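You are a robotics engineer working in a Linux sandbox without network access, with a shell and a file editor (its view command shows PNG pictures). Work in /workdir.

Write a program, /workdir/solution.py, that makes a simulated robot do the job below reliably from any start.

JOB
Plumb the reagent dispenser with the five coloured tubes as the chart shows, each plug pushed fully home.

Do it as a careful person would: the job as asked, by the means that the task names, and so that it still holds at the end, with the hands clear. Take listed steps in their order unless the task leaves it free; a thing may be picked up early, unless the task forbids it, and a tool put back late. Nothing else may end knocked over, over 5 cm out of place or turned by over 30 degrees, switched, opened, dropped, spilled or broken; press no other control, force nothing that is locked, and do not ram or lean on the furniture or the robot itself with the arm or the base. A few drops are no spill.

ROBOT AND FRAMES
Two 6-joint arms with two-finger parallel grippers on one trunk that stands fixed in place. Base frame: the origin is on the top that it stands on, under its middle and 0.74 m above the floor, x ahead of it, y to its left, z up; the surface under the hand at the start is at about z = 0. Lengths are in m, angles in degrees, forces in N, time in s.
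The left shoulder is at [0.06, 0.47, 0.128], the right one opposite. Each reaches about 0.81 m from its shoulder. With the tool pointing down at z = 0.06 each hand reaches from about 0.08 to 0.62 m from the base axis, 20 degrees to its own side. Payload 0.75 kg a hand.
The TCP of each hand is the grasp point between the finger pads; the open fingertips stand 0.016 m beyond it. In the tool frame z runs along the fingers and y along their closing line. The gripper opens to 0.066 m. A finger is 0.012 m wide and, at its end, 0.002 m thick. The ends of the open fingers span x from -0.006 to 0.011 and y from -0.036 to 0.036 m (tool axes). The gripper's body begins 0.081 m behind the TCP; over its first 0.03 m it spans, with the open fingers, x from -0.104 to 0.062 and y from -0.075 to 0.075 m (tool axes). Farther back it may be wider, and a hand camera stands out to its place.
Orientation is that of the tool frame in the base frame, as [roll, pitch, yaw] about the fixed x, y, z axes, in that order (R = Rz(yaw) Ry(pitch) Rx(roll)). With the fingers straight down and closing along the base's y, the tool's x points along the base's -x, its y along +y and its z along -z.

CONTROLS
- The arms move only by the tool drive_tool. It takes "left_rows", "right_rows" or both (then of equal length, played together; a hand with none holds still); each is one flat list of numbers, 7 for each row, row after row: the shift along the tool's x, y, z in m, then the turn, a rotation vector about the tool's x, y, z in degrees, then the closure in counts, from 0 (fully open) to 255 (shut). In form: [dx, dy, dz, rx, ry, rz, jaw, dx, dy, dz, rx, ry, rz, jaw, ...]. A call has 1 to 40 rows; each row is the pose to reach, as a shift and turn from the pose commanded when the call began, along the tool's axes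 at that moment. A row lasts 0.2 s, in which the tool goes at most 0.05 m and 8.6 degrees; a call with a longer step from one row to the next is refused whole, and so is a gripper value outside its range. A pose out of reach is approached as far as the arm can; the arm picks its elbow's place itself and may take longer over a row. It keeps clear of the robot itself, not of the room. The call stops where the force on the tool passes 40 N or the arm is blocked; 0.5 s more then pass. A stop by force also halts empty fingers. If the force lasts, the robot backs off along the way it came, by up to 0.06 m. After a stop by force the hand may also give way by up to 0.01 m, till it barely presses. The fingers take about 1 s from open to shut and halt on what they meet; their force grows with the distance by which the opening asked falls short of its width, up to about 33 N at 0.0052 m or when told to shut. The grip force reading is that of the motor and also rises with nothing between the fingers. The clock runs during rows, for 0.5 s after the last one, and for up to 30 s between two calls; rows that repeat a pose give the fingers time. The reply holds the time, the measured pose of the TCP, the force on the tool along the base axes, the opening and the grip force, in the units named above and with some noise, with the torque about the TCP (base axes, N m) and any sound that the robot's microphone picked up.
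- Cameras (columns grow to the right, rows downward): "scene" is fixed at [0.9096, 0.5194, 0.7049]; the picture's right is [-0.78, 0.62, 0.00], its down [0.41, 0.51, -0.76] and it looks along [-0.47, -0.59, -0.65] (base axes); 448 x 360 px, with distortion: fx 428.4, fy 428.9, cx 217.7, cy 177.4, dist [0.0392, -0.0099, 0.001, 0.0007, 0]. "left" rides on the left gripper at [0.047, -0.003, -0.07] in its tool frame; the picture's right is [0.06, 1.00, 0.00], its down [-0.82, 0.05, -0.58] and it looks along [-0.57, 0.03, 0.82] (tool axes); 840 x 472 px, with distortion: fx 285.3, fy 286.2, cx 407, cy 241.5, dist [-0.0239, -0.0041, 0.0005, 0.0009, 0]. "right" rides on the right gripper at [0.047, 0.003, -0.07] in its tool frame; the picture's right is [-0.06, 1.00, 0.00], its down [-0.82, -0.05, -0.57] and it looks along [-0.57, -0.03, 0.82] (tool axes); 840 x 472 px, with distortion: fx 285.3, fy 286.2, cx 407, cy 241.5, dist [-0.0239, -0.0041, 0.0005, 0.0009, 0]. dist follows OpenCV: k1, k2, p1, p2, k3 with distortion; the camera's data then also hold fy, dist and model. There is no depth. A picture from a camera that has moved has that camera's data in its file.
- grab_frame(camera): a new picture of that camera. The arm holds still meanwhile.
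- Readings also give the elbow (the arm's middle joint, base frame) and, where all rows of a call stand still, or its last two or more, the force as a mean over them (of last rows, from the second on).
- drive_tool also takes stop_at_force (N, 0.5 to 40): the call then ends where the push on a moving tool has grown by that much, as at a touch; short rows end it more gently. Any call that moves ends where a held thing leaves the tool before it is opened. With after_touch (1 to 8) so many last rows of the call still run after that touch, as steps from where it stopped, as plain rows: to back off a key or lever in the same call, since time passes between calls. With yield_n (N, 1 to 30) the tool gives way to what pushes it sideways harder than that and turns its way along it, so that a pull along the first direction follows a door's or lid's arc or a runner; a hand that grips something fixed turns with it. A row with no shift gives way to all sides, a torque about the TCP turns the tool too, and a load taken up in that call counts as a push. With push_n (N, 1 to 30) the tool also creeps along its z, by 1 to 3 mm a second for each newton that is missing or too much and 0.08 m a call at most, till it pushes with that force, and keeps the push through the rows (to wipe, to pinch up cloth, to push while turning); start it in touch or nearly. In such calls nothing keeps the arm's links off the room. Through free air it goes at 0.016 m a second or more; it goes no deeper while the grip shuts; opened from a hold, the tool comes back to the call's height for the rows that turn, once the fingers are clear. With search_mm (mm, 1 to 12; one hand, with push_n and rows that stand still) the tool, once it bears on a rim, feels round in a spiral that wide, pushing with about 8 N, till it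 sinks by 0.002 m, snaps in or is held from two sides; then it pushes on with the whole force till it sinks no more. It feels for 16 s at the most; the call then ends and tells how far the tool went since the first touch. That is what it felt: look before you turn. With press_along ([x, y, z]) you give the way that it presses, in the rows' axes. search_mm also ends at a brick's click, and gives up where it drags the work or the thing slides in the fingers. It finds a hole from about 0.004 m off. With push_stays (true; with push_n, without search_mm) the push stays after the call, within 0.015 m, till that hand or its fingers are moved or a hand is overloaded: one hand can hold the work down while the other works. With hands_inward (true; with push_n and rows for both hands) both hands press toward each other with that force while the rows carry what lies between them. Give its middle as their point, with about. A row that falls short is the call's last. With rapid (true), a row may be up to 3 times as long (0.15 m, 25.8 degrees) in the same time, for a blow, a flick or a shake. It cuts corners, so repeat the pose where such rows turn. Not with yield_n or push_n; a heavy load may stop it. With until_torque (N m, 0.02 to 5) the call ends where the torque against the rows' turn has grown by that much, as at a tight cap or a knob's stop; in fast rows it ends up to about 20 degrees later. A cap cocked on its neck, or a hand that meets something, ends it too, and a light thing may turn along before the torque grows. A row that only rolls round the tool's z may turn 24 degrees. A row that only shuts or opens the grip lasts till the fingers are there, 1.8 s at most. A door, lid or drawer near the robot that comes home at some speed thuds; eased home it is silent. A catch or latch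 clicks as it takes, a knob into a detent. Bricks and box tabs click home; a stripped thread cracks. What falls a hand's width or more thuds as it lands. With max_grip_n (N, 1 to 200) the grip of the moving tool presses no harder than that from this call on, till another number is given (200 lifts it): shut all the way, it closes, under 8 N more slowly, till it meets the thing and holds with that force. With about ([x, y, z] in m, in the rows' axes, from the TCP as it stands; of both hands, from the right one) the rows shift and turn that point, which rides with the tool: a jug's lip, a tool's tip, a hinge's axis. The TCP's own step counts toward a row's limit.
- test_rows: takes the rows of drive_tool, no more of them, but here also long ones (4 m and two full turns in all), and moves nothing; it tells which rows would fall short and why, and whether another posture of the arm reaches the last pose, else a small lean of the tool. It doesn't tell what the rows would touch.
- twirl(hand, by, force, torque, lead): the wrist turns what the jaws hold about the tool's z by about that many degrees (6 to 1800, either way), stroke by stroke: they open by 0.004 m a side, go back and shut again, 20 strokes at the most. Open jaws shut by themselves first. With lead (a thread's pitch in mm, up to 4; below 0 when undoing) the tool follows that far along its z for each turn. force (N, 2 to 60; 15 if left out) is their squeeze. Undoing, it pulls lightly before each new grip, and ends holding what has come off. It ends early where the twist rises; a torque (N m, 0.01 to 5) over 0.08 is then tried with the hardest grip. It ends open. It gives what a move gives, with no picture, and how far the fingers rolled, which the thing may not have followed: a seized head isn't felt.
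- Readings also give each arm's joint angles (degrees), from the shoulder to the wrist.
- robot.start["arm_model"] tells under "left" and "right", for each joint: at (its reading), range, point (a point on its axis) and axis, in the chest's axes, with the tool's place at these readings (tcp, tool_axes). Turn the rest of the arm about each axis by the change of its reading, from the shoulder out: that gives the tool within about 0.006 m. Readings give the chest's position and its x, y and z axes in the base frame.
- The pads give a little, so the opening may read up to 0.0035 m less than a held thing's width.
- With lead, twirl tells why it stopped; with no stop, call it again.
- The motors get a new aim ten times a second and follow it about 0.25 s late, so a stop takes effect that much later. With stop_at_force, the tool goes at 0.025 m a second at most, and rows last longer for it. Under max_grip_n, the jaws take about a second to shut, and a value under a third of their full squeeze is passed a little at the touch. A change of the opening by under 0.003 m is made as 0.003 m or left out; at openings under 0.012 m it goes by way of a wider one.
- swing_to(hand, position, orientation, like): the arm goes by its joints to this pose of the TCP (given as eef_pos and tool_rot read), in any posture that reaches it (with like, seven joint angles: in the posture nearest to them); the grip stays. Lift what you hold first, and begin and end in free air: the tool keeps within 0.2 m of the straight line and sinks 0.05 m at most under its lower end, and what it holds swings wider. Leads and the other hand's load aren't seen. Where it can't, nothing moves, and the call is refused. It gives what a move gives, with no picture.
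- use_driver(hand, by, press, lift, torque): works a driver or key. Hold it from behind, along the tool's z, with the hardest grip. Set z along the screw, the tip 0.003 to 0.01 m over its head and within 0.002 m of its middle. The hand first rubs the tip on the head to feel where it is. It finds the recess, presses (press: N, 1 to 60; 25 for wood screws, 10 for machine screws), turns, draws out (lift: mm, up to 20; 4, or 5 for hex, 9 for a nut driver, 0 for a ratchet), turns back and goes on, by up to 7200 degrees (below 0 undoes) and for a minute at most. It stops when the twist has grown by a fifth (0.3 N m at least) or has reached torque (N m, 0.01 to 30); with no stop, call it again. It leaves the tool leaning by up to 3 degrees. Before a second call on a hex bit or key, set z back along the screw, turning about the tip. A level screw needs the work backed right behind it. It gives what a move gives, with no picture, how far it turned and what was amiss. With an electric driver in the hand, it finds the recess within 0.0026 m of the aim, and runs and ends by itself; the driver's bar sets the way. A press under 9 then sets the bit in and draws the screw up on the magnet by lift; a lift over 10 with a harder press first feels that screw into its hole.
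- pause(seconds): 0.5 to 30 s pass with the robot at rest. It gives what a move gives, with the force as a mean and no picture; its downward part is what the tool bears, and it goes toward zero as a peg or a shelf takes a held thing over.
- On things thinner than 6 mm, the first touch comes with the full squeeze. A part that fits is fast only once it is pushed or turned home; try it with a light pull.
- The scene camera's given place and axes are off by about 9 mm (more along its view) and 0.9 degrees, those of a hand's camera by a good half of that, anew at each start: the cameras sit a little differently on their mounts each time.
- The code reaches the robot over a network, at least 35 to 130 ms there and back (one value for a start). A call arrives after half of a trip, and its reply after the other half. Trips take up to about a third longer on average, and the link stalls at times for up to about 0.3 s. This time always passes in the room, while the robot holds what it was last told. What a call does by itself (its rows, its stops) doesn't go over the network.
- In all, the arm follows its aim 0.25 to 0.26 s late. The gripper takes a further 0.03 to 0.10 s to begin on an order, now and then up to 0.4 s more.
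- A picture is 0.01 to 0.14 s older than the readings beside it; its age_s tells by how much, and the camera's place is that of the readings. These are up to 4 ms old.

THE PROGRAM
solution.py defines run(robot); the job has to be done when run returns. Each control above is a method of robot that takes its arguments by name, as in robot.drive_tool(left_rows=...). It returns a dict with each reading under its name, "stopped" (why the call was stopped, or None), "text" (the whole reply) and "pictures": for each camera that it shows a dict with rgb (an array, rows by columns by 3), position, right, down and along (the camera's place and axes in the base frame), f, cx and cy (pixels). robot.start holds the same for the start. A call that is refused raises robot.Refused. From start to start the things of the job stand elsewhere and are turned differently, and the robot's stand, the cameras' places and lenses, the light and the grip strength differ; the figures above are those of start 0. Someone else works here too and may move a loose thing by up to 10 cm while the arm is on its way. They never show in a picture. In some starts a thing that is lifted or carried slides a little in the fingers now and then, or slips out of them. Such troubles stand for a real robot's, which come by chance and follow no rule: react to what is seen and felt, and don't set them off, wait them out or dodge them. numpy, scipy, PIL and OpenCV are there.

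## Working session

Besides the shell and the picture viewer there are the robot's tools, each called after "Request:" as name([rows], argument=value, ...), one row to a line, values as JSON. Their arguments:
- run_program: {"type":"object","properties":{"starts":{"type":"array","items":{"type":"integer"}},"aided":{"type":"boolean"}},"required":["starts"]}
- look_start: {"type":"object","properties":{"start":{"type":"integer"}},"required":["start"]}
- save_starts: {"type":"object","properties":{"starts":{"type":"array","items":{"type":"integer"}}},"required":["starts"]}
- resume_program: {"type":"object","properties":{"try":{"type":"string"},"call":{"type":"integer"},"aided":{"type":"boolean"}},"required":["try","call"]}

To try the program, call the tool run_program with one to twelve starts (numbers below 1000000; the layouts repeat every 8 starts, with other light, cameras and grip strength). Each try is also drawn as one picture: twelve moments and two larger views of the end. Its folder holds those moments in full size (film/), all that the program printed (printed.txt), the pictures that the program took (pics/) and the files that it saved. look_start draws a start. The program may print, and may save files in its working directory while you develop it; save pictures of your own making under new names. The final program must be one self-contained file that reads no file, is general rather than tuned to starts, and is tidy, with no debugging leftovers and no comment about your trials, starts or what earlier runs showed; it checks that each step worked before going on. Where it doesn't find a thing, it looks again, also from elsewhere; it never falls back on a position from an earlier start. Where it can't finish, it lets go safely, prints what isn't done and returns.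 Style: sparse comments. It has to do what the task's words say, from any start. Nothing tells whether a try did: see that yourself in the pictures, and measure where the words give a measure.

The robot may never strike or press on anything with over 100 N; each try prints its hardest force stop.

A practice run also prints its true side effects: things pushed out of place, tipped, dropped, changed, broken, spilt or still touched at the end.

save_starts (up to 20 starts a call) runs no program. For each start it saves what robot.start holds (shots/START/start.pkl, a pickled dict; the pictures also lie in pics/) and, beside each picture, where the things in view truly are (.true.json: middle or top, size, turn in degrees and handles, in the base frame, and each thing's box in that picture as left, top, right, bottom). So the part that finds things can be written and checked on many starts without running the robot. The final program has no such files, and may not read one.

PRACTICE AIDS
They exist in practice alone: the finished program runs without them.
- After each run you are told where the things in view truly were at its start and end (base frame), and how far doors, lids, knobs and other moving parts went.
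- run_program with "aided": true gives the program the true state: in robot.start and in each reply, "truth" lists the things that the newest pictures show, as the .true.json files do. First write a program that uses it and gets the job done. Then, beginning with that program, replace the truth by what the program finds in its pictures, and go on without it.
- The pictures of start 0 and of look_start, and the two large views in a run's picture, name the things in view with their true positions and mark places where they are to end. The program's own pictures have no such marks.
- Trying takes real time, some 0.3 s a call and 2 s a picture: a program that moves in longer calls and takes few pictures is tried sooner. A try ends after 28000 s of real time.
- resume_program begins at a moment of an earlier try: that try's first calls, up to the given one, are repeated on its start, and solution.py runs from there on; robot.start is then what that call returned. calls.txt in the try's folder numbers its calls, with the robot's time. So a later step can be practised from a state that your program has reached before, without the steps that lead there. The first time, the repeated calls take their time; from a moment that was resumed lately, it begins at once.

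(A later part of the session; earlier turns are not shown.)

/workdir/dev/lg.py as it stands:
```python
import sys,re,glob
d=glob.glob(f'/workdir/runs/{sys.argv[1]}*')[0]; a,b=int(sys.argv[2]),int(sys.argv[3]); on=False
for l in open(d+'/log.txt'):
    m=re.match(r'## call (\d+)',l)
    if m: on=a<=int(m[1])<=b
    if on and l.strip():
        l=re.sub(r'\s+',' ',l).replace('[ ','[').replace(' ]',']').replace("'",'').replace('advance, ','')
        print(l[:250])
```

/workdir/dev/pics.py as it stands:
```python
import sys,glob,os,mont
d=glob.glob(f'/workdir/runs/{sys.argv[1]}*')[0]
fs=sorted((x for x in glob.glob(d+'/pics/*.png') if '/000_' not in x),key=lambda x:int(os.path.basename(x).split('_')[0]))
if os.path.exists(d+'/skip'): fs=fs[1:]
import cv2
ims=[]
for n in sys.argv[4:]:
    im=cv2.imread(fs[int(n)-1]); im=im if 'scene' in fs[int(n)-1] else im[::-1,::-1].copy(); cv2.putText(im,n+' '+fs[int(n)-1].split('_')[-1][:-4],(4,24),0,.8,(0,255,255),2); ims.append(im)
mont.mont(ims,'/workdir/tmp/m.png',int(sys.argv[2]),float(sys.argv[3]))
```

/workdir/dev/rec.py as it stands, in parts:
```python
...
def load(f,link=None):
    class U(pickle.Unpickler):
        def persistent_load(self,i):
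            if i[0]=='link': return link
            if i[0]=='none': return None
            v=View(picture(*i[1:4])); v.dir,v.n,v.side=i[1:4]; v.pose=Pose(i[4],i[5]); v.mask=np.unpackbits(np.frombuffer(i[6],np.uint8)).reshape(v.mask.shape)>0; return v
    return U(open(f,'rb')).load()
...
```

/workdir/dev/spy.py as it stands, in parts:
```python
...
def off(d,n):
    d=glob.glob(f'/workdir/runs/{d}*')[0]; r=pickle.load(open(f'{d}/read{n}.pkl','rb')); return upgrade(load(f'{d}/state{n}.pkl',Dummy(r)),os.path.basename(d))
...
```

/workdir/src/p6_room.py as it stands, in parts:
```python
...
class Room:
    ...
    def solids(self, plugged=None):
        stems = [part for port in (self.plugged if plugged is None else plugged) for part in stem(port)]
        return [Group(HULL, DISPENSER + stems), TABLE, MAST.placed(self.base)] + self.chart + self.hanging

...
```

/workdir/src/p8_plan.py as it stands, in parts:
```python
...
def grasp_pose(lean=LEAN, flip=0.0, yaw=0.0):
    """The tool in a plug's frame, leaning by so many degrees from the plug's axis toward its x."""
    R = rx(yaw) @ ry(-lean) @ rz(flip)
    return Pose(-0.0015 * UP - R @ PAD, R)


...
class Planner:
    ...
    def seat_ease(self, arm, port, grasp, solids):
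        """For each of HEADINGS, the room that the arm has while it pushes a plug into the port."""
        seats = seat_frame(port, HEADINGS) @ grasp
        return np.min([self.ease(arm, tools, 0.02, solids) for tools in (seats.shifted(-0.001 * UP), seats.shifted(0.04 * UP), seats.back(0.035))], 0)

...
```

View /workdir/tmp/m.png

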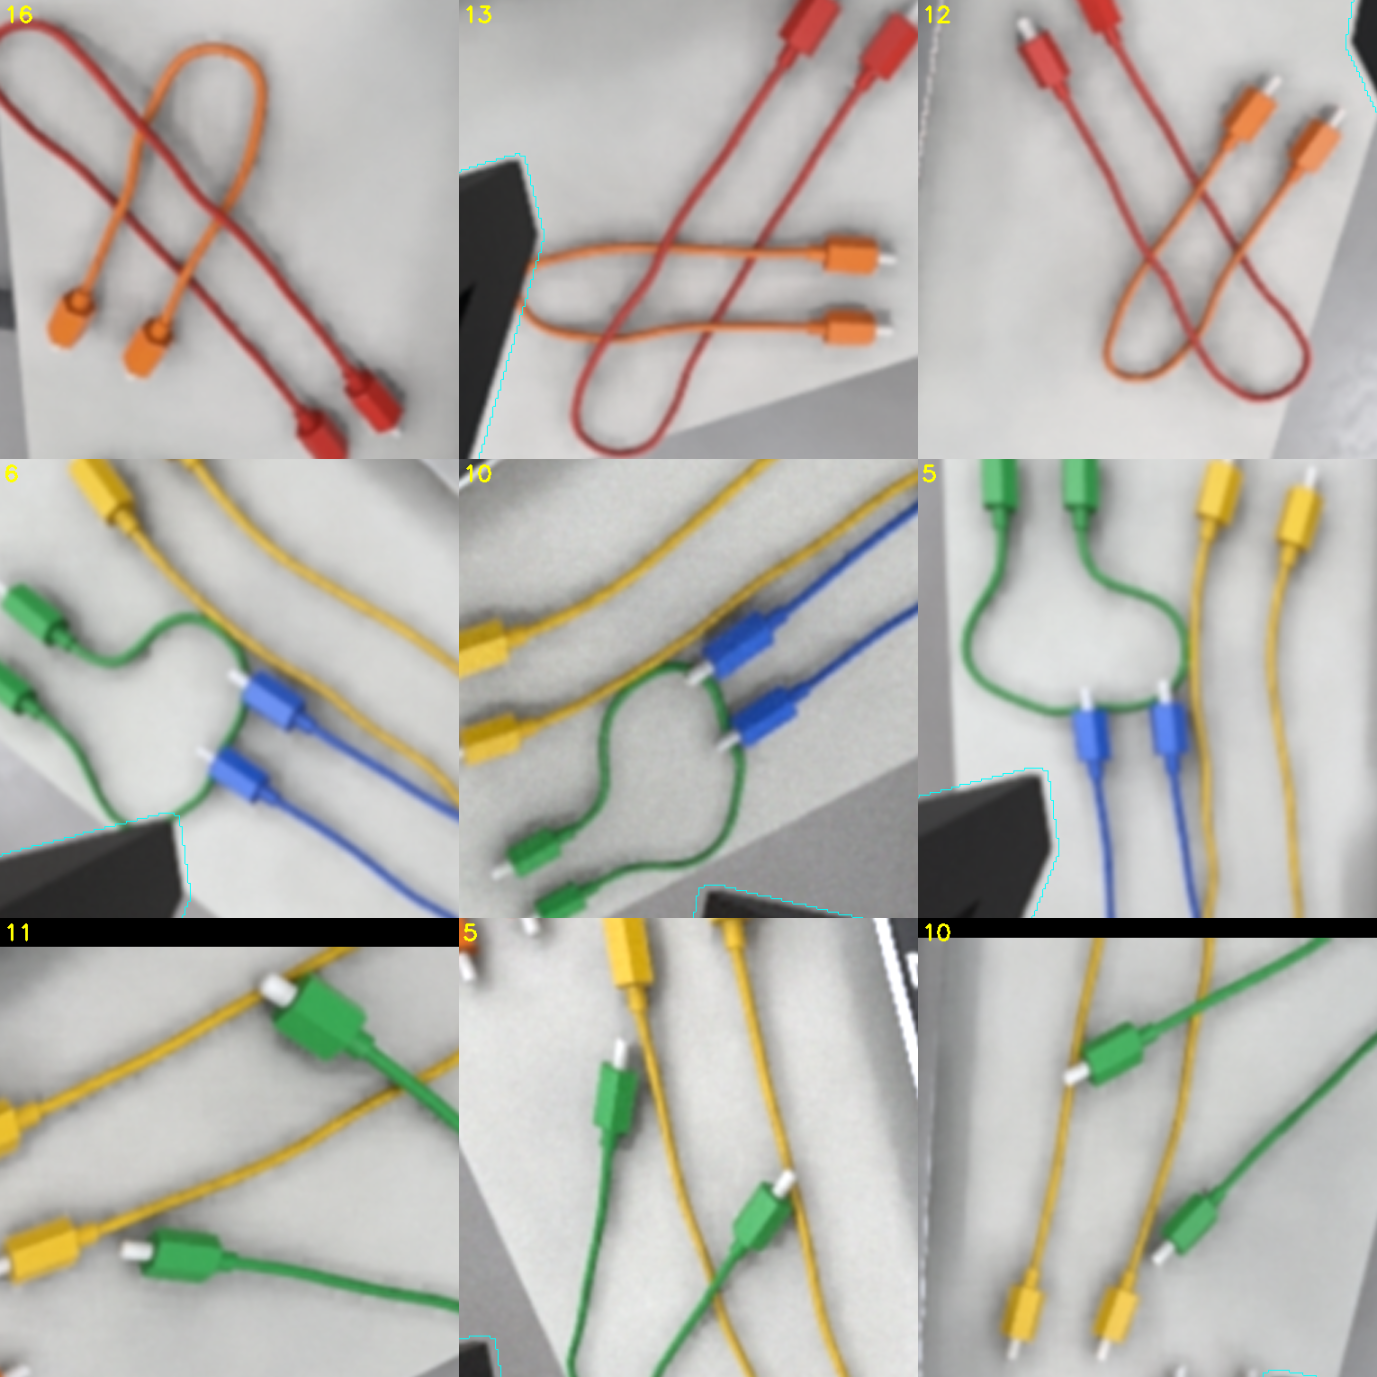

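View /workdir/tmp/m2.png

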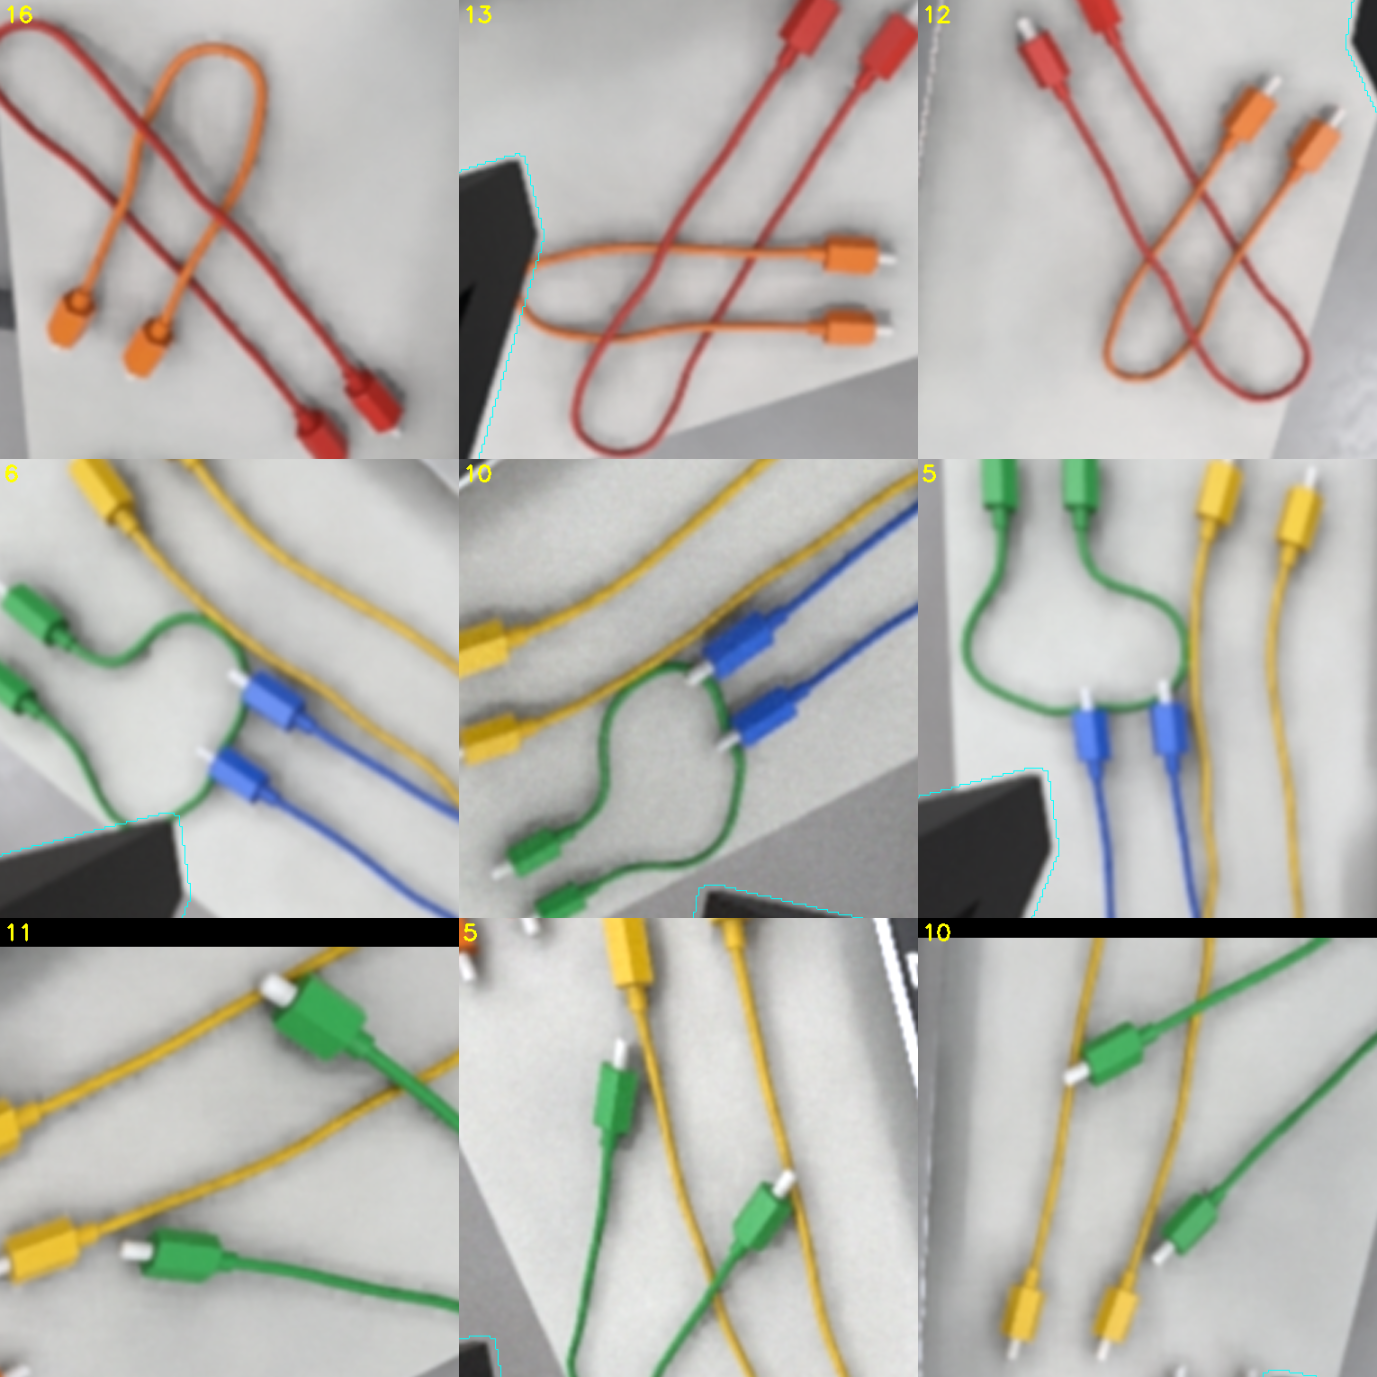

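```bash
cd /workdir/dev; python lg.py 031_start12 0 520 | grep -v "^ follow" | cut -c1-170 | head -150
```

```text
## call 33 t=63 cpu=40 red seated [] held [] unsure [] 
 held r 19 gap 0.0147 pad [-0.1 -0.1 -1.1] lean 55.7 chg 0.4 2.8 0.86 
## call 48 t=103 cpu=42 red seated [] held [r] unsure [] 
 hanging want [0.11 -0.09 0.07] at [0.095 -0.076 0.059] held r [0.095 -0.05 0.487] [-0.25 0.65 0.72] tilt 5 cost 0.6 
 held l 24 gap 0.013 pad [-0.1 0.2 -1.1] lean 52.8 chg 1.2 1.0 0.84 
 held r 25 gap 0.0147 pad [0.2 -0.1 -1.3] lean 55.5 chg 0.3 0.3 0.83 
## call 65 t=124 cpu=45 red seated [] held [l, r] unsure [] 
 held l 26 gap 0.013 pad [-1.4 0.1 -1.2] lean 59.4 chg 1.4 6.7 0.71 
 port valve 2 hd 80 fix [-0.1 -0.4 0.3 0.2 0.2 -0.2] 43 0.78 tip [-3.2 -2. 3.9] tilt 7.0 
 held l 27 gap 0.013 pad [-1.2 0. -1.3] lean 60.2 chg 0.2 0.8 0.66 
 port valve 2 hd 80 fix [-0.1 -0.4 0.5 0.2 0.1 -0.2] 35 0.62 tip [-1. 0. 3.6] tilt 0.8 
 [1N 10.2] [4N 10.1] [1N 9.9] [4N 6.4] held l 28 gap 0.013 pad [0.3 0.1 -1.1] lean 55.9 chg 1.6 4.3 0.49 0.4 0.58 0.55 0.48 0.51 0.54 
 [8N 5.4] [11N 0.6 snap] [0N 0.5] home valve 2 29 0.8 true [-0.6] d13 e14 
## call 88 t=154 cpu=47 red seated [valve 2] held [r] unsure [] 
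 held r 30 gap 0.0147 pad [-0.6 -0. -0.8] lean 52.3 chg 0.9 3.2 0.73 
 port bottle A hd -90 fix [-0.5 0.4 -0.9 -0. 0.1 0.2] 47 0.67 tip [0.6 0. 4.7] tilt 3.1 
 [1N 11.4] [4N 8.4] held r 31 gap 0.0147 pad [-0.3 -0.1 -0.8] lean 51.9 chg 0.3 0.5 0.65 
 [8N 6.0] [11N 1.8 snap] [0N 1.8] home bottle A 32 1.1 true [-0.6] d12 e19 
 traced [33, 34, 35, 36, 37] {red: 773} cpu 4 
## call 118 t=209 cpu=53 yellow seated [] held [] unsure [] 
 held l 42 gap 0.0147 pad [1.5 0.1 -2.] lean 55.6 chg 1.5 2.9 0.74 
## call 134 t=231 cpu=55 yellow seated [] held [l] unsure [] 
 hanging want [0.14 0.03 0.1] at [0.145 0.044 0.086] held l [0.122 0.005 0.497] [-0.29 -0.46 0.84] tilt 21 cost 4.9 
 hanging want [0.14 0.03 0.1] at [0.141 0.03 0.098] held l [0.115 -0.01 0.51] [-0.29 -0.46 0.84] tilt 17 cost 4.0 
 <drag r c149 250 deepest 13> follow 48 [1. 0.5 -0.3 -0.2 0.8 0.9] tilt 16 
 held l 49 gap 0.0147 pad [0.6 0.1 -1.9] lean 55.8 chg 0.9 0.9 0.75 
 held r 50 gap 0.013 pad [0.1 -0. 0.3] lean 45.8 chg 1.5 1.4 0.71 
## call 155 t=265 cpu=61 yellow seated [] held [l, r] unsure [] 
 held l 51 gap 0.0147 pad [-0.3 0.1 -1.7] lean 51.3 chg 0.9 4.5 0.81 
 port valve 3 hd 60 fix [0. -0.6 0.6 0.2 -0.1 -0.3] 41 0.72 tip [0.8 0.2 2.9] tilt 4.0 
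 [1N 9.8] [4N 7.8] held l 52 gap 0.0147 pad [-0.6 0.1 -1.6] lean 51.9 chg 0.3 0.5 0.77 
 [8N 4.8] [11N 0.9 snap] [0N 0.9] home valve 3 53 1.4 true [-0.6] d13 e18 
## call 170 t=292 cpu=66 yellow seated [valve 3] held [r] unsure [] 
 held r 54 gap 0.013 pad [0.1 -0.1 0.2] lean 43.8 chg 0.1 1.9 0.85 
 port bottle B hd -175 fix [0. -0.5 -0.1 0.2 0.2 0.1] 45 0.62 tip [1.2 0.1 4.8] tilt 1.8 
 [1N 10.8] [4N 8.6] held r 55 gap 0.013 pad [1. -0.1 -0.3] lean 37.7 chg 1.0 6.1 0.52 
 [8N 6.2] [11N 6.3] [14N 6.3] [17N 6.1] [20N 5.7] [23N -0.8 snap] [0N -0.9] home bottle B 56 0.9 true [-0.6] d12 e32 
 traced [57, 58, 59, 60, 61, 62] {red: 655, yellow: 783} cpu 6 
## call 207 t=364 cpu=75 blue seated [] held [] unsure [] 
 held l 67 gap 0.0147 pad [0.6 0.3 -1.3] lean 53.4 chg 1.6 0.4 0.74 
## call 223 t=387 cpu=77 blue seated [] held [l] unsure [] 
 hanging want [0.14 0. 0.1] at [0.163 0.007 0.11] held l [0.147 -0.036 0.388] [0.15 -0.58 0.8] tilt 14 cost 2.1 
 TROUBLE 238 the fingers did not close on the plug [([0.195, -0.004, 0.102], -110.0, 13), ([0.147, -0.037, 0.389], -81.0, 145)] [catch, close_in, grab] 
## call 239 t=412 cpu=81 blue seated [] held [l] unsure [] 
 hanging want [0.14 0. 0.1] at [0.162 0.005 0.102] held l [0.15 -0.032 0.387] [0.15 -0.58 0.8] tilt 5 cost 4.6 
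 hanging want [0.14 0. 0.1] at [0.139 -0.001 0.104] held l [0.126 -0.039 0.386] [0.15 -0.58 0.8] tilt 12 cost 2.2 
 <drag r c256 291 deepest 13> follow 77 [-0.1 0.3 -0.7 -0.1 1.2 -0.2] tilt 12 
 TROUBLE 261 the fingers did not close on the plug [([0.165, -0.003, 0.1], -108.0, 13), ([0.124, -0.04, 0.388], -81.0, 145)] [catch, close_in, grab] 
## call 262 t=451 cpu=88 blue seated [] held [l] unsure [] STUCK 
## call 265 t=458 cpu=88 blue seated [] held [] unsure [] 
 held l 82 gap 0.0147 pad [1.7 0.1 0.3] lean 54.8 chg 2.3 2.0 0.75 
## call 281 t=483 cpu=91 blue seated [] held [l] unsure [] 
 hanging want [0.14 0. 0.1] at [0.112 -0.004 0.105] held l [0.148 -0.035 0.387] [0.17 -0.55 0.82] tilt 11 cost 1.8 
 <drag r c294 107 deepest 7> held l 87 gap 0.0147 pad [1.8 0.2 0.1] lean 54.3 chg 0.2 0.5 0.7 
 held r 88 gap 0.0141 pad [-0.4 0. -0.7] lean 53.5 chg 0.5 0.7 0.77 
## call 299 t=506 cpu=95 blue seated [] held [l, r] unsure [] 
 <drag l c299 604 deepest 11> <drag l c301 547 deepest 11> <drag l c302 244 deepest 10> held l 89 gap 0.0146 pad [3.2 0.2 0.1] lean 58.1 chg 1.5 5.7 0.35 0.24 0.31 0.35 0
 port valve 1 hd 95 fix [-0.2 0.5 0.3 0. 0. -0.1] 1 0.5 tip [1. 0.5 9.4] tilt 5.0 
 <drag l c304 124 deepest 11> held l 90 gap 0.0146 pad [3.7 -2.1 2.] lean 102.4 chg 2.7 44.5 0.32 0.4 0.38 0.33 0.42 0.4 0.68 
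 port valve 1 hd 88 fix [0.2 -0.8 -0.6 0. -0.1 -0.1] 0 0.0 tip [-13.3 5.8 8.6] tilt 44.4 
 <drag l c307 408 deepest 6> <drag l c308 694 deepest 11> 
 TROUBLE 310 the arm was stopped: stopped in row 7 (left hand): the arm was blocked (hand on something outside); the commanded pose is now the measured one [([0.015, -0.0
## call 310 t=530 cpu=100 blue seated [] held [l, r] unsure [] 
## call 313 t=539 cpu=102 blue seated [] held [r] unsure [] 
 hanging want [0.14 -0.06 0.07] at [0.192 -0.062 0.087] held r [0.186 -0.122 0.321] [0.6 -0.8 -0.01] tilt 47 cost 4.5 
 hanging want [0.14 -0.03 0.07] at [0.139 -0.032 0.069] held r [0.132 -0.087 0.304] [0.6 -0.8 -0.01] tilt 48 cost 2.8 
 held l 97 gap 0.0147 pad [-0.3 0.2 -3.6] lean 69.0 chg 2.2 0.9 0.78 
 held r 98 gap 0.0139 pad [0.3 0.2 -1.] lean 54.0 chg 0.8 0.7 0.81 
## call 337 t=584 cpu=109 blue seated [] held [l, r] unsure [] 
## call 339 t=587 cpu=109 blue seated [] held [r] unsure [] 
 hanging want [0.11 -0.03 0.07] at [0.158 -0.034 0.088] held r [0.156 -0.093 0.322] [0.59 -0.81 -0.01] tilt 52 cost 4.3 
 hanging want [0.14 -0.03 0.07] at [0.146 -0.028 0.072] held r [0.137 -0.085 0.305] [0.6 -0.8 -0.01] tilt 49 cost 2.7 
 held l 105 gap 0.0147 pad [-1.7 0.3 0.3] lean 69.7 chg 1.1 0.3 0.83 
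 held r 106 gap 0.0138 pad [0.5 0.2 -1.1] lean 53.9 chg 0.2 0.2 0.82 
## call 363 t=622 cpu=115 blue seated [] held [l, r] unsure [] 
## call 365 t=625 cpu=115 blue seated [] held [r] unsure [] 
 hanging want [0.14 -0.06 0.07] at [0.19 -0.065 0.09] held r [0.186 -0.124 0.325] [0.59 -0.81 -0.] tilt 50 cost 4.6 
 hanging want [0.11 -0.03 0.07] at [0.113 -0.032 0.072] held r [0.104 -0.089 0.305] [0.59 -0.81 -0.01] tilt 51 cost 2.6 
 held l 113 gap 0.0144 pad [-1.9 0.3 3.2] lean 71.3 chg 1.4 1.5 0.78 
 held r 114 gap 0.013 pad [-0.3 -0. -1.1] lean 54.4 chg 0.8 0.6 0.8 
## call 389 t=662 cpu=119 blue seated [] held [l, r] unsure [] 
## call 391 t=664 cpu=119 blue seated [] held [r] unsure [] 
 hanging want [0.14 -0.06 0.07] at [0.192 -0.064 0.091] held r [0.186 -0.125 0.322] [0.58 -0.81 -0.] tilt 49 cost 4.5 
 hanging want [0.14 -0.06 0.07] at [0.142 -0.059 0.072] held r [0.133 -0.12 0.303] [0.58 -0.82 -0.] tilt 55 cost 4.4 
 held l 121 gap 0.0147 pad [-0.6 0.2 -3.8] lean 89.8 chg 1.5 0.3 0.87 
 held r 122 gap 0.013 pad [-0.4 -0. -1.] lean 54.5 chg 0.2 0.6 0.77 
## call 415 t=702 cpu=125 blue seated [] held [l, r] unsure [] 
## call 417 t=705 cpu=125 blue seated [] held [r] unsure [] 
 hanging want [0.14 -0.06 0.07] at [0.191 -0.063 0.09] held r [0.187 -0.125 0.32] [0.58 -0.82 -0.02] tilt 47 cost 6.8 
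 hanging want [0.14 -0.06 0.07] at [0.145 -0.06 0.071] held r [0.135 -0.122 0.3] [0.58 -0.81 -0.02] tilt 52 cost 4.3 
 held l 129 gap 0.0142 pad [-0.8 0.3 -1.3] lean 89.7 chg 0.6 0.3 0.88 
 held r 130 gap 0.013 pad [-0.1 0. -1.1] lean 54.4 chg 0.3 0.2 0.79 
## call 441 t=741 cpu=131 blue seated [] held [l, r] unsure [] 
## call 443 t=744 cpu=131 blue seated [] held [r] unsure [] 
 hanging want [0.11 -0.03 0.07] at [0.163 -0.037 0.089] held r [0.156 -0.094 0.32] [0.58 -0.81 -0.01] tilt 43 cost 2.4 
 held l 135 gap 0.0146 pad [-0.8 0.4 -1.2] lean 68.8 chg 0.7 1.1 0.78 
 held r 136 gap 0.013 pad [-0.3 -0. -1.1] lean 54.5 chg 0.2 0.1 0.79 
## call 461 t=768 cpu=134 blue seated [] held [l, r] unsure [] 
## call 463 t=770 cpu=134 blue seated [] held [r] unsure [] 
 hanging want [0.11 -0.03 0.07] at [0.164 -0.033 0.092] held r [0.155 -0.094 0.323] [0.58 -0.82 -0.01] tilt 51 cost 4.3 
 hanging want [0.14 -0.03 0.07] at [0.142 -0.028 0.071] held r [0.13 -0.09 0.302] [0.58 -0.81 -0.01] tilt 51 cost 2.8 
 held l 143 gap 0.0147 pad [-2.7 0.3 -1.2] lean 70.3 chg 2.1 0.3 0.79 
 held r 144 gap 0.013 pad [-0.3 0. -1.1] lean 54.4 chg 0.0 0.1 0.8 
## call 487 t=804 cpu=139 blue seated [] held [l, r] unsure [] 
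## call 489 t=808 cpu=139 blue seated [] held [r] unsure [] 
 hanging want [0.14 -0.03 0.07] at [0.193 -0.032 0.091] held r [0.187 -0.095 0.321] [0.58 -0.81 -0.01] tilt 48 cost 4.3 
 hanging want [0.17 -0.03 0.07] at [0.174 -0.029 0.071] held r [0.163 -0.091 0.301] [0.58 -0.81 -0.01] tilt 51 cost 4.3 
 held l 151 gap 0.0144 pad [0.1 0.3 -1.6] lean 90.3 chg 0.5 0.6 0.79 
 held r 152 gap 0.013 pad [-0.2 0. -1.1] lean 54.4 chg 0.1 0.1 0.81 
## call 513 t=842 cpu=144 blue seated [] held [l, r] unsure [] 
 traced [153, 154, 155, 156, 157] {red: 887, yellow: 812} cpu 5 
```

```bash
cd /workdir/dev; python lg.py 031_start8 0 470 | grep -v "^ follow" | grep -v "^ port\|^ \[1N" | cut -c1-170 | head -90; python -c "
import json;print(json.load(open('/workdir/shots/6/pics/000_scene.true.json'))['things'][:3])"
```

```text
## call 39 t=75 cpu=47 blue seated [] held [] unsure [] 
 held l 22 gap 0.0147 pad [-0.4 0.2 -1.5] lean 53.8 chg 1.3 0.9 0.81 
## call 55 t=125 cpu=48 blue seated [] held [l] unsure [] 
 hanging want [0.11 -0.09 0.07] at [0.104 -0.097 0.102] held l [0.045 -0.137 0.321] [-0.81 -0.59 -0.] tilt 9 cost 0.5 
 held l 27 gap 0.0147 pad [-1.7 0.3 -1.3] lean 52.0 chg 1.3 1.9 0.91 
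 held r 28 gap 0.0138 pad [-0.1 0.2 -1.8] lean 51.9 chg 1.4 1.4 0.86 
## call 72 t=149 cpu=51 blue seated [] held [l, r] unsure [] 
 held l 29 gap 0.0147 pad [-2. 0.3 -1.1] lean 51.3 chg 0.3 1.2 0.73 
 [8N 5.0] [11N 0.7 snap] [0N 0.7] home valve 1 31 1.3 true [-0.6] d14 e19 
## call 87 t=169 cpu=52 blue seated [valve 1] held [r] unsure [] 
 held r 32 gap 0.0138 pad [-0.6 0.2 -1.7] lean 51.1 chg 0.5 0.9 0.78 
 [8N 4.8] [11N 1.0 snap] [0N 1.2] home bottle C 34 1.3 true [-0.6] d13 e22 
 traced [35, 36, 37, 38, 39] {blue: 683} cpu 5 
## call 118 t=216 cpu=59 red seated [] held [] unsure [] 
 held r 44 gap 0.0128 pad [-2.7 -0.1 -1.3] lean 53.7 chg 1.9 1.1 0.57 
## call 134 t=236 cpu=60 red seated [] held [r] unsure [] 
 hanging want [0.11 0. 0.07] at [0.111 -0.004 0.06] held r [0.073 0.051 0.473] [-0.52 0.75 0.41] tilt 2 cost 0.3 
 held l 49 gap 0.0141 pad [-2.8 0.1 -1.6] lean 53.3 chg 2.7 0.3 0.86 
 held r 50 gap 0.0128 pad [-2.1 -0.1 -1.6] lean 51.9 chg 0.7 2.0 0.82 
## call 151 t=258 cpu=63 red seated [] held [l, r] unsure [] 
 held l 51 gap 0.0141 pad [-3.2 0.1 -1.8] lean 53.6 chg 0.4 0.3 0.87 
 [8N 4.4] [11N 0.5 snap] [0N 0.5] home valve 2 53 1.3 true [-0.6] d13 e15 
## call 165 t=278 cpu=64 red seated [valve 2] held [r] unsure [] 
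 held r 54 gap 0.0128 pad [-2.6 -0. -1.2] lean 51.8 chg 0.5 1.0 0.67 
 [8N 6.2] [11N 5.4] [14N 2.9] [17N 1.7 snap] [0N 1.9] home bottle A 56 1.6 true [-0.6] d12 e26 
 traced [57, 58, 59, 60, 61, 62] {blue: 616, red: 754} cpu 5 
## call 201 t=339 cpu=71 yellow seated [] held [] unsure [] 
 held l 67 gap 0.0147 pad [-0.4 -0.1 -0.1] lean 44.9 chg 1.2 1.2 0.71 
## call 217 t=365 cpu=72 yellow seated [] held [l] unsure [] 
 hanging want [0.11 0.06 0.07] at [0.134 0.064 0.043] held l [0.119 0.02 0.463] [0.18 -0.68 0.71] tilt 19 cost 4.6 
 hanging want [0.11 0.06 0.07] at [0.107 0.064 0.08] held l [0.094 0.016 0.492] [0.17 -0.68 0.71] tilt 8 cost 1.1 
 held l 74 gap 0.0147 pad [-1.5 -0.4 3.9] lean 42.9 chg 4.1 2.0 0.95 
 held r 75 gap 0.0141 pad [-1.8 0. -2.3] lean 53.5 chg 1.5 0.5 0.9 
## call 239 t=404 cpu=79 yellow seated [] held [l, r] unsure [] 
## call 242 t=412 cpu=80 yellow seated [] held [r] unsure [] 
 hanging want [0.11 0.03 0.07] at [0.119 0.032 0.059] held r [0.166 -0.018 0.438] [0.76 -0.63 0.15] tilt 11 cost 0.3 
 held l 80 gap 0.0144 pad [-0.7 0.2 -1.4] lean 53.2 chg 0.8 0.2 0.9 
 held r 81 gap 0.0141 pad [-1.3 0. -2.5] lean 53.4 chg 0.6 0.2 0.89 
## call 260 t=440 cpu=83 yellow seated [] held [l, r] unsure [] 
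 held l 82 gap 0.0144 pad [-1.5 0.2 -1.3] lean 52.7 chg 0.8 0.5 0.86 
 [8N 4.8] [11N 0.9 snap] [0N 0.9] home valve 3 84 1.4 true [-0.6] d14 e18 
## call 277 t=461 cpu=84 yellow seated [valve 3] held [r] unsure [] 
 held r 85 gap 0.0141 pad [-2.5 0. -2.] lean 52.3 chg 1.3 1.2 0.86 
 [8N 6.0] [11N 1.5 snap] [0N 1.4] home bottle B 87 1.4 true [-0.6] d12 e21 
 traced [88, 89, 90, 91, 92, 93, 94, 95] {blue: 506, red: 557, yellow: 675} cpu 7 
## call 315 t=536 cpu=95 orange seated [] held [] unsure [] 
 TROUBLE 341 no loose plug within reach [([0.311, -0.188, -0.733], 106.0, 90), ([0.314, -0.171, -0.733], 92.0, 92)] [pick] 
## call 341 t=584 cpu=97 orange seated [] held [] unsure [] 
 TROUBLE 367 no loose plug within reach [([0.311, -0.188, -0.733], 106.0, 90), ([0.314, -0.171, -0.733], 92.0, 92)] [pick] 
## call 367 t=631 cpu=99 orange seated [] held [] unsure [] STUCK 
 TROUBLE 393 no loose plug within reach [([0.311, -0.188, -0.733], 106.0, 90), ([0.314, -0.171, -0.733], 92.0, 92)] [pick] 
## call 393 t=675 cpu=102 orange seated [] held [] unsure [] 
 TROUBLE 419 no loose plug within reach [([0.311, -0.188, -0.733], 106.0, 90), ([0.314, -0.171, -0.733], 92.0, 92)] [pick] 
## call 419 t=718 cpu=104 orange seated [] held [] unsure [] 
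 TROUBLE 445 no loose plug within reach [([0.311, -0.188, -0.733], 106.0, 90), ([0.314, -0.171, -0.733], 92.0, 92)] [pick] 
## call 445 t=760 cpu=106 orange seated [] held [] unsure [] STUCK 
 TROUBLE 471 no loose plug within reach [([0.311, -0.188, -0.733], 106.0, 90), ([0.314, -0.171, -0.733], 92.0, 92)] [pick] 
[{'name': 'red tube', 'centre': [0.257, -0.205, 0.003], 'corners': [[0.216, -0.112, 0.007], [0.271, -0.297, 0.002], [0.299, -0.289, 0.002], [0.252, -0.098, 0.007]], 'top_z': 0.007, 'box': [159, 139, 200, 171]}, {'name': 'red plug', 'centre': [0.249, -0.079, 0.007], 'size': [0.014, 0.016, 0.04], 'yaw': -96.0, 'tilt': 90, 'foot_top_z': [0.0, 0.014], 'box': [194, 170, 205, 179]}, {'name': 'red plug', 'centre': [0.213, -0.093, 0.007], 'size': [0.014, 0.016, 0.04], 'yaw': -87.0, 'tilt': 90, 'foot_top_z': [0.0, 0.014], 'box': [199, 159, 210, 168]}]
```

```bash
cd /workdir/dev; sed -n 328,352p ../runs/031_start13/calls.txt | cut -c1-150; python pics.py 031_start13 3 0.7 99 100 101 102 103 ; cp ../tmp/m.png ../tmp/m2.png; python pics.py 031_start12 3 0.7 68 69 70 71 76 77
```

```text
328 568.1 s grab_frame
329 576.1 s drive_tool
330 577.0 s drive_tool
331 578.2 s drive_tool
332 586.5 s drive_tool
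333 591.7 s drive_tool
334 593.2 s drive_tool
335 598.4 s drive_tool
336 599.6 s drive_tool
337 599.6 s grab_frame
338 605.3 s drive_tool
339 605.3 s grab_frame
340 609.5 s drive_tool
341 611.5 s drive_tool
342 615.2 s drive_tool
343 615.3 s grab_frame
344 622.8 s drive_tool
345 622.9 s grab_frame
346 624.7 s drive_tool
347 633.7 s drive_tool
348 634.4 s drive_tool
349 634.5 s grab_frame
350 639.9 s drive_tool
351 642.3 s drive_tool
352 647.0 s drive_tool
```

View /workdir/tmp/m2.png

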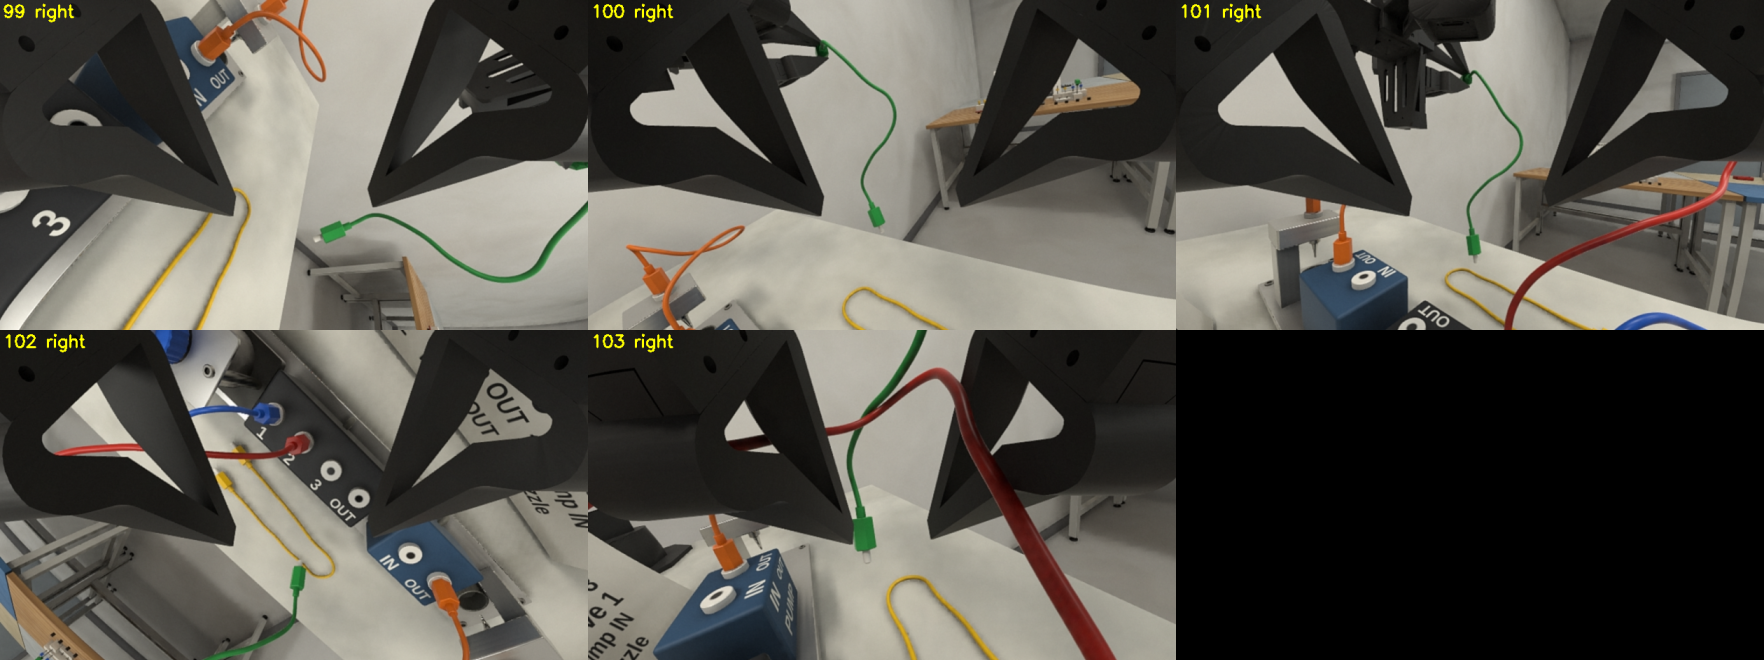

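View /workdir/tmp/m.png

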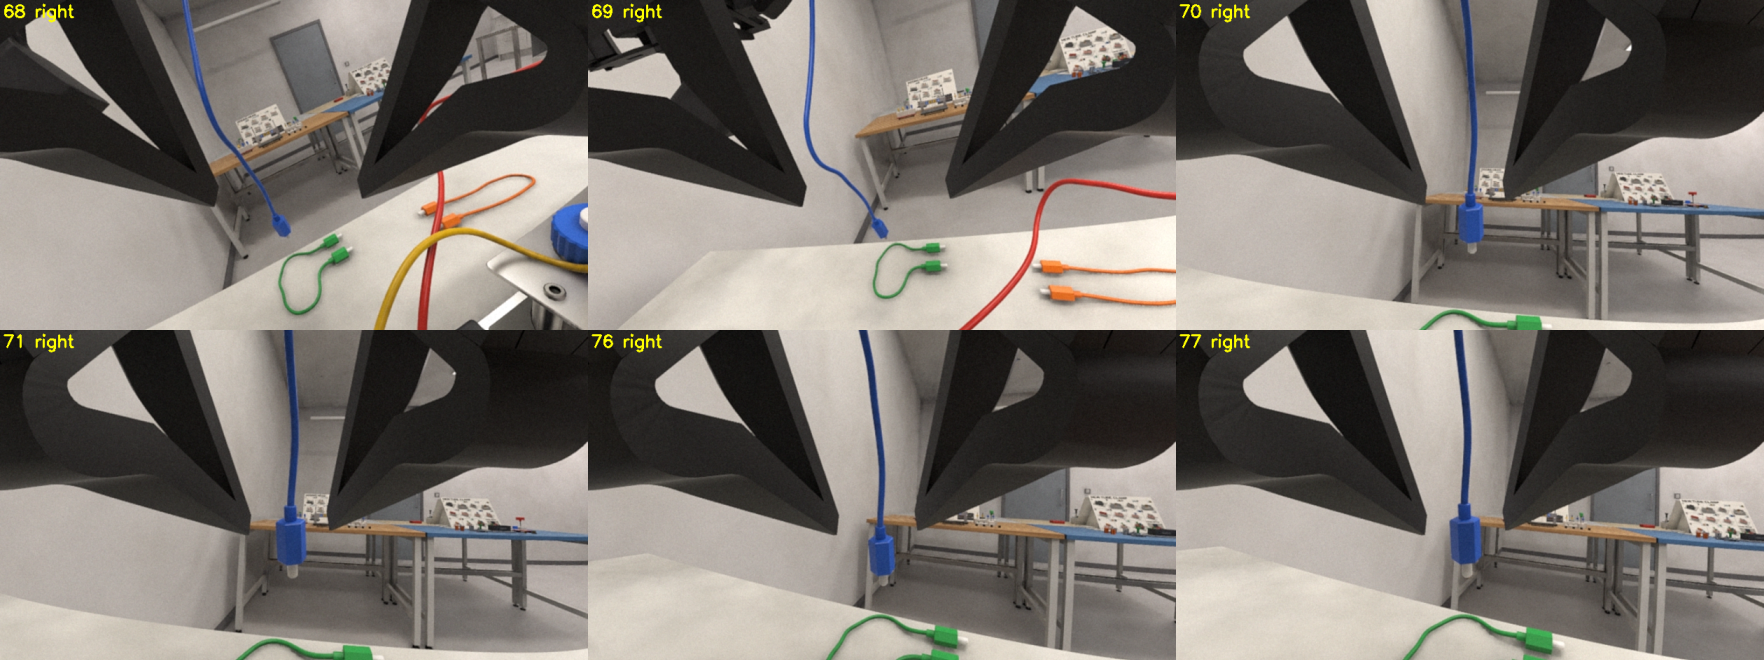

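```bash
cd /workdir/dev; ls ../runs; cat > t31.py <<'E'
from spy import *
for d,n in (('031_start13',33),('031_start8',39),('031_start12',33),('029_start1',None),('029_start3',29)):
    if n is None: n=min(int(os.path.basename(f)[5:-4]) for f in glob.glob(f'/workdir/runs/{d}/state*.pkl'))
    j=off(d,n); print(d,[p.frame.p.round(3) for p in j.room.chart[:1]])
    for port,takens in (('valve 1',[[],['valve 2'],['valve 2','valve 3','bottle C']]),('valve 2',[['valve 1'],['valve 3'],['valve 1','valve 3']]),('valve 3',[['valve 2'],['valve OUT'],['valve 2','valve OUT']]),('valve OUT',[['valve 3'],['valve 3','pump OUT'],['valve 3','pump IN','pump OUT']]),('pump IN',[['valve OUT'],['valve OUT','pump OUT']]),('pump OUT',[['nozzle'],['pump IN','nozzle']]),('bottle B',[['bottle A','bottle C']])):
        for t in takens:
            print('  ',port,t,end=' ')
            for a in j.arms:
                print(a.side[0],[ (lambda e:f'{e.max()*1e3:.0f}@{HEADINGS[e.argmax()]:.0f}')(j.planner.seat_ease(a,port,grasp_pose(l),j.room.solids(t))) for l in (43,53,63,75)],end=' ')
            print()
E
python t31.py | sed "s/'//g" | awk 'NR<=18 || (NR>54 && NR<=72) || /start/'
```

```text
002_start2
003_start9
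004_start1
004_start9
005_start9
007_start2
007_start7
007_start9
008_start1
009_start1
010_start1
011_start1
012_start1
013_start1
014_start1
015_start1
016_start1
017_start1
017_start3
018_start3
019_start3
020_start3
021_start3
022_start3
023_start3
024_start3
024_start8
025_start3
025_start8
026_start3
027_start3
028_start3
029_start1
029_start3
030_start3
031_start12
031_start13
031_start8
031_start13 [array([-0.099,  0.037,  0.   ])]
   valve 1 [] l [20@80, 17@95, 11@60, 4@55] r [19@155, 11@150, -7@335, -4@225] 
   valve 1 [valve 2] l [8@90, 5@90, -1@95, -1@50] r [8@175, 0@160, -7@335, -4@225] 
   valve 1 [valve 2, valve 3, bottle C] l [8@90, 5@90, -1@95, -1@50] r [8@175, 0@160, -7@335, -4@225] 
   valve 2 [valve 1] l [20@80, 16@100, 11@50, 4@50] r [17@155, 2@200, -2@330, -4@325] 
   valve 2 [valve 3] l [8@90, 5@90, 0@90, -4@125] r [17@205, 13@205, -0@330, -2@325] 
   valve 2 [valve 1, valve 3] l [8@90, 5@90, 0@90, -4@125] r [10@180, 2@200, -2@330, -4@325] 
   valve 3 [valve 2] l [20@80, 15@140, 11@40, 5@45] r [14@165, 2@200, -4@325, -1@230] 
   valve 3 [valve OUT] l [10@180, 5@90, -6@105, -6@40] r [19@210, 14@210, -4@325, -1@230] 
   valve 3 [valve 2, valve OUT] l [10@180, 5@90, -6@105, -6@40] r [10@180, 2@200, -4@325, -1@230] 
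   valve OUT [valve 3] l [20@35, 14@35, 8@35, -3@35] r [10@180, 5@270, -1@265, -8@235] 
   valve OUT [valve 3, pump OUT] l [19@30, 14@35, 8@35, -3@35] r [10@180, 5@270, -1@265, -8@235] 
   valve OUT [valve 3, pump IN, pump OUT] l [17@155, 11@35, 8@35, -3@35] r [10@180, 5@270, -1@265, -8@235] 
   pump IN [valve OUT] l [20@25, 16@30, 13@30, 7@35] r [20@210, 18@210, 11@270, -5@230] 
   pump IN [valve OUT, pump OUT] l [20@205, 5@215, 3@25, 1@30] r [20@210, 18@210, 11@270, -5@230] 
   pump OUT [nozzle] l [20@175, 15@225, 5@30, 3@30] r [20@250, 20@270, 13@260, 4@235] 
   pump OUT [pump IN, nozzle] l [17@20, 10@25, 5@30, 3@30] r [9@270, 6@270, 3@270, -3@240] 
   bottle B [bottle A, bottle C] l [-20@0, -20@0, -15@100, -4@90] r [20@150, 20@155, 19@195, 15@190] 
031_start8 [array([-0.082,  0.13 ,  0.   ])]
031_start12 [array([-0.074, -0.013,  0.   ])]
029_start1 [array([-0.192,  0.074,  0.   ])]
   valve 1 [] l [20@80, 17@20, 15@15, 12@10] r [15@15, 13@10, 10@5, 8@0] 
   valve 1 [valve 2] l [8@5, 9@5, 9@5, 10@5] r [8@5, 9@5, 9@5, 8@0] 
   valve 1 [valve 2, valve 3, bottle C] l [8@5, 9@5, 9@5, 10@5] r [8@5, 9@5, 9@5, 8@0] 
   valve 2 [valve 1] l [20@80, 17@20, 15@10, 12@0] r [13@10, 12@5, 11@0, 10@355] 
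   valve 2 [valve 3] l [16@340, 14@350, 13@355, 12@0] r [17@335, 17@340, 15@350, 12@355] 
   valve 2 [valve 1, valve 3] l [10@0, 11@0, 11@0, 12@0] r [10@0, 11@0, 11@0, 10@355] 
   valve 3 [valve 2] l [20@80, 17@20, 15@10, 12@0] r [11@5, 11@0, 9@355, 8@350] 
   valve 3 [valve OUT] l [17@335, 16@345, 15@350, 12@0] r [19@330, 17@340, 15@350, 12@350] 
   valve 3 [valve 2, valve OUT] l [10@0, 11@0, 11@0, 12@0] r [10@0, 11@0, 9@355, 8@350] 
   valve OUT [valve 3] l [20@35, 16@20, 13@5, 12@0] r [6@350, 7@350, 7@350, 5@345] 
   valve OUT [valve 3, pump OUT] l [19@30, 16@20, 13@5, 12@0] r [6@350, 7@350, 7@350, 5@345] 
   valve OUT [valve 3, pump IN, pump OUT] l [17@25, 16@20, 13@5, 12@0] r [6@350, 7@350, 7@350, 5@345] 
   pump IN [valve OUT] l [20@0, 20@0, 18@0, 13@0] r [20@270, 20@330, 18@330, 13@325] 
   pump IN [valve OUT, pump OUT] l [20@330, 20@335, 18@350, 13@0] r [20@270, 20@330, 18@330, 13@325] 
   pump OUT [nozzle] l [20@0, 20@0, 18@350, 13@20] r [20@265, 19@275, 13@280, 6@320] 
   pump OUT [pump IN, nozzle] l [17@15, 19@15, 18@10, 13@20] r [9@270, 6@270, 2@270, -1@325] 
   bottle B [bottle A, bottle C] l [13@85, 12@40, 14@35, 13@35] r [20@0, 20@0, 19@205, 15@190] 
029_start3 [array([-0.084,  0.145,  0.   ])]
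```

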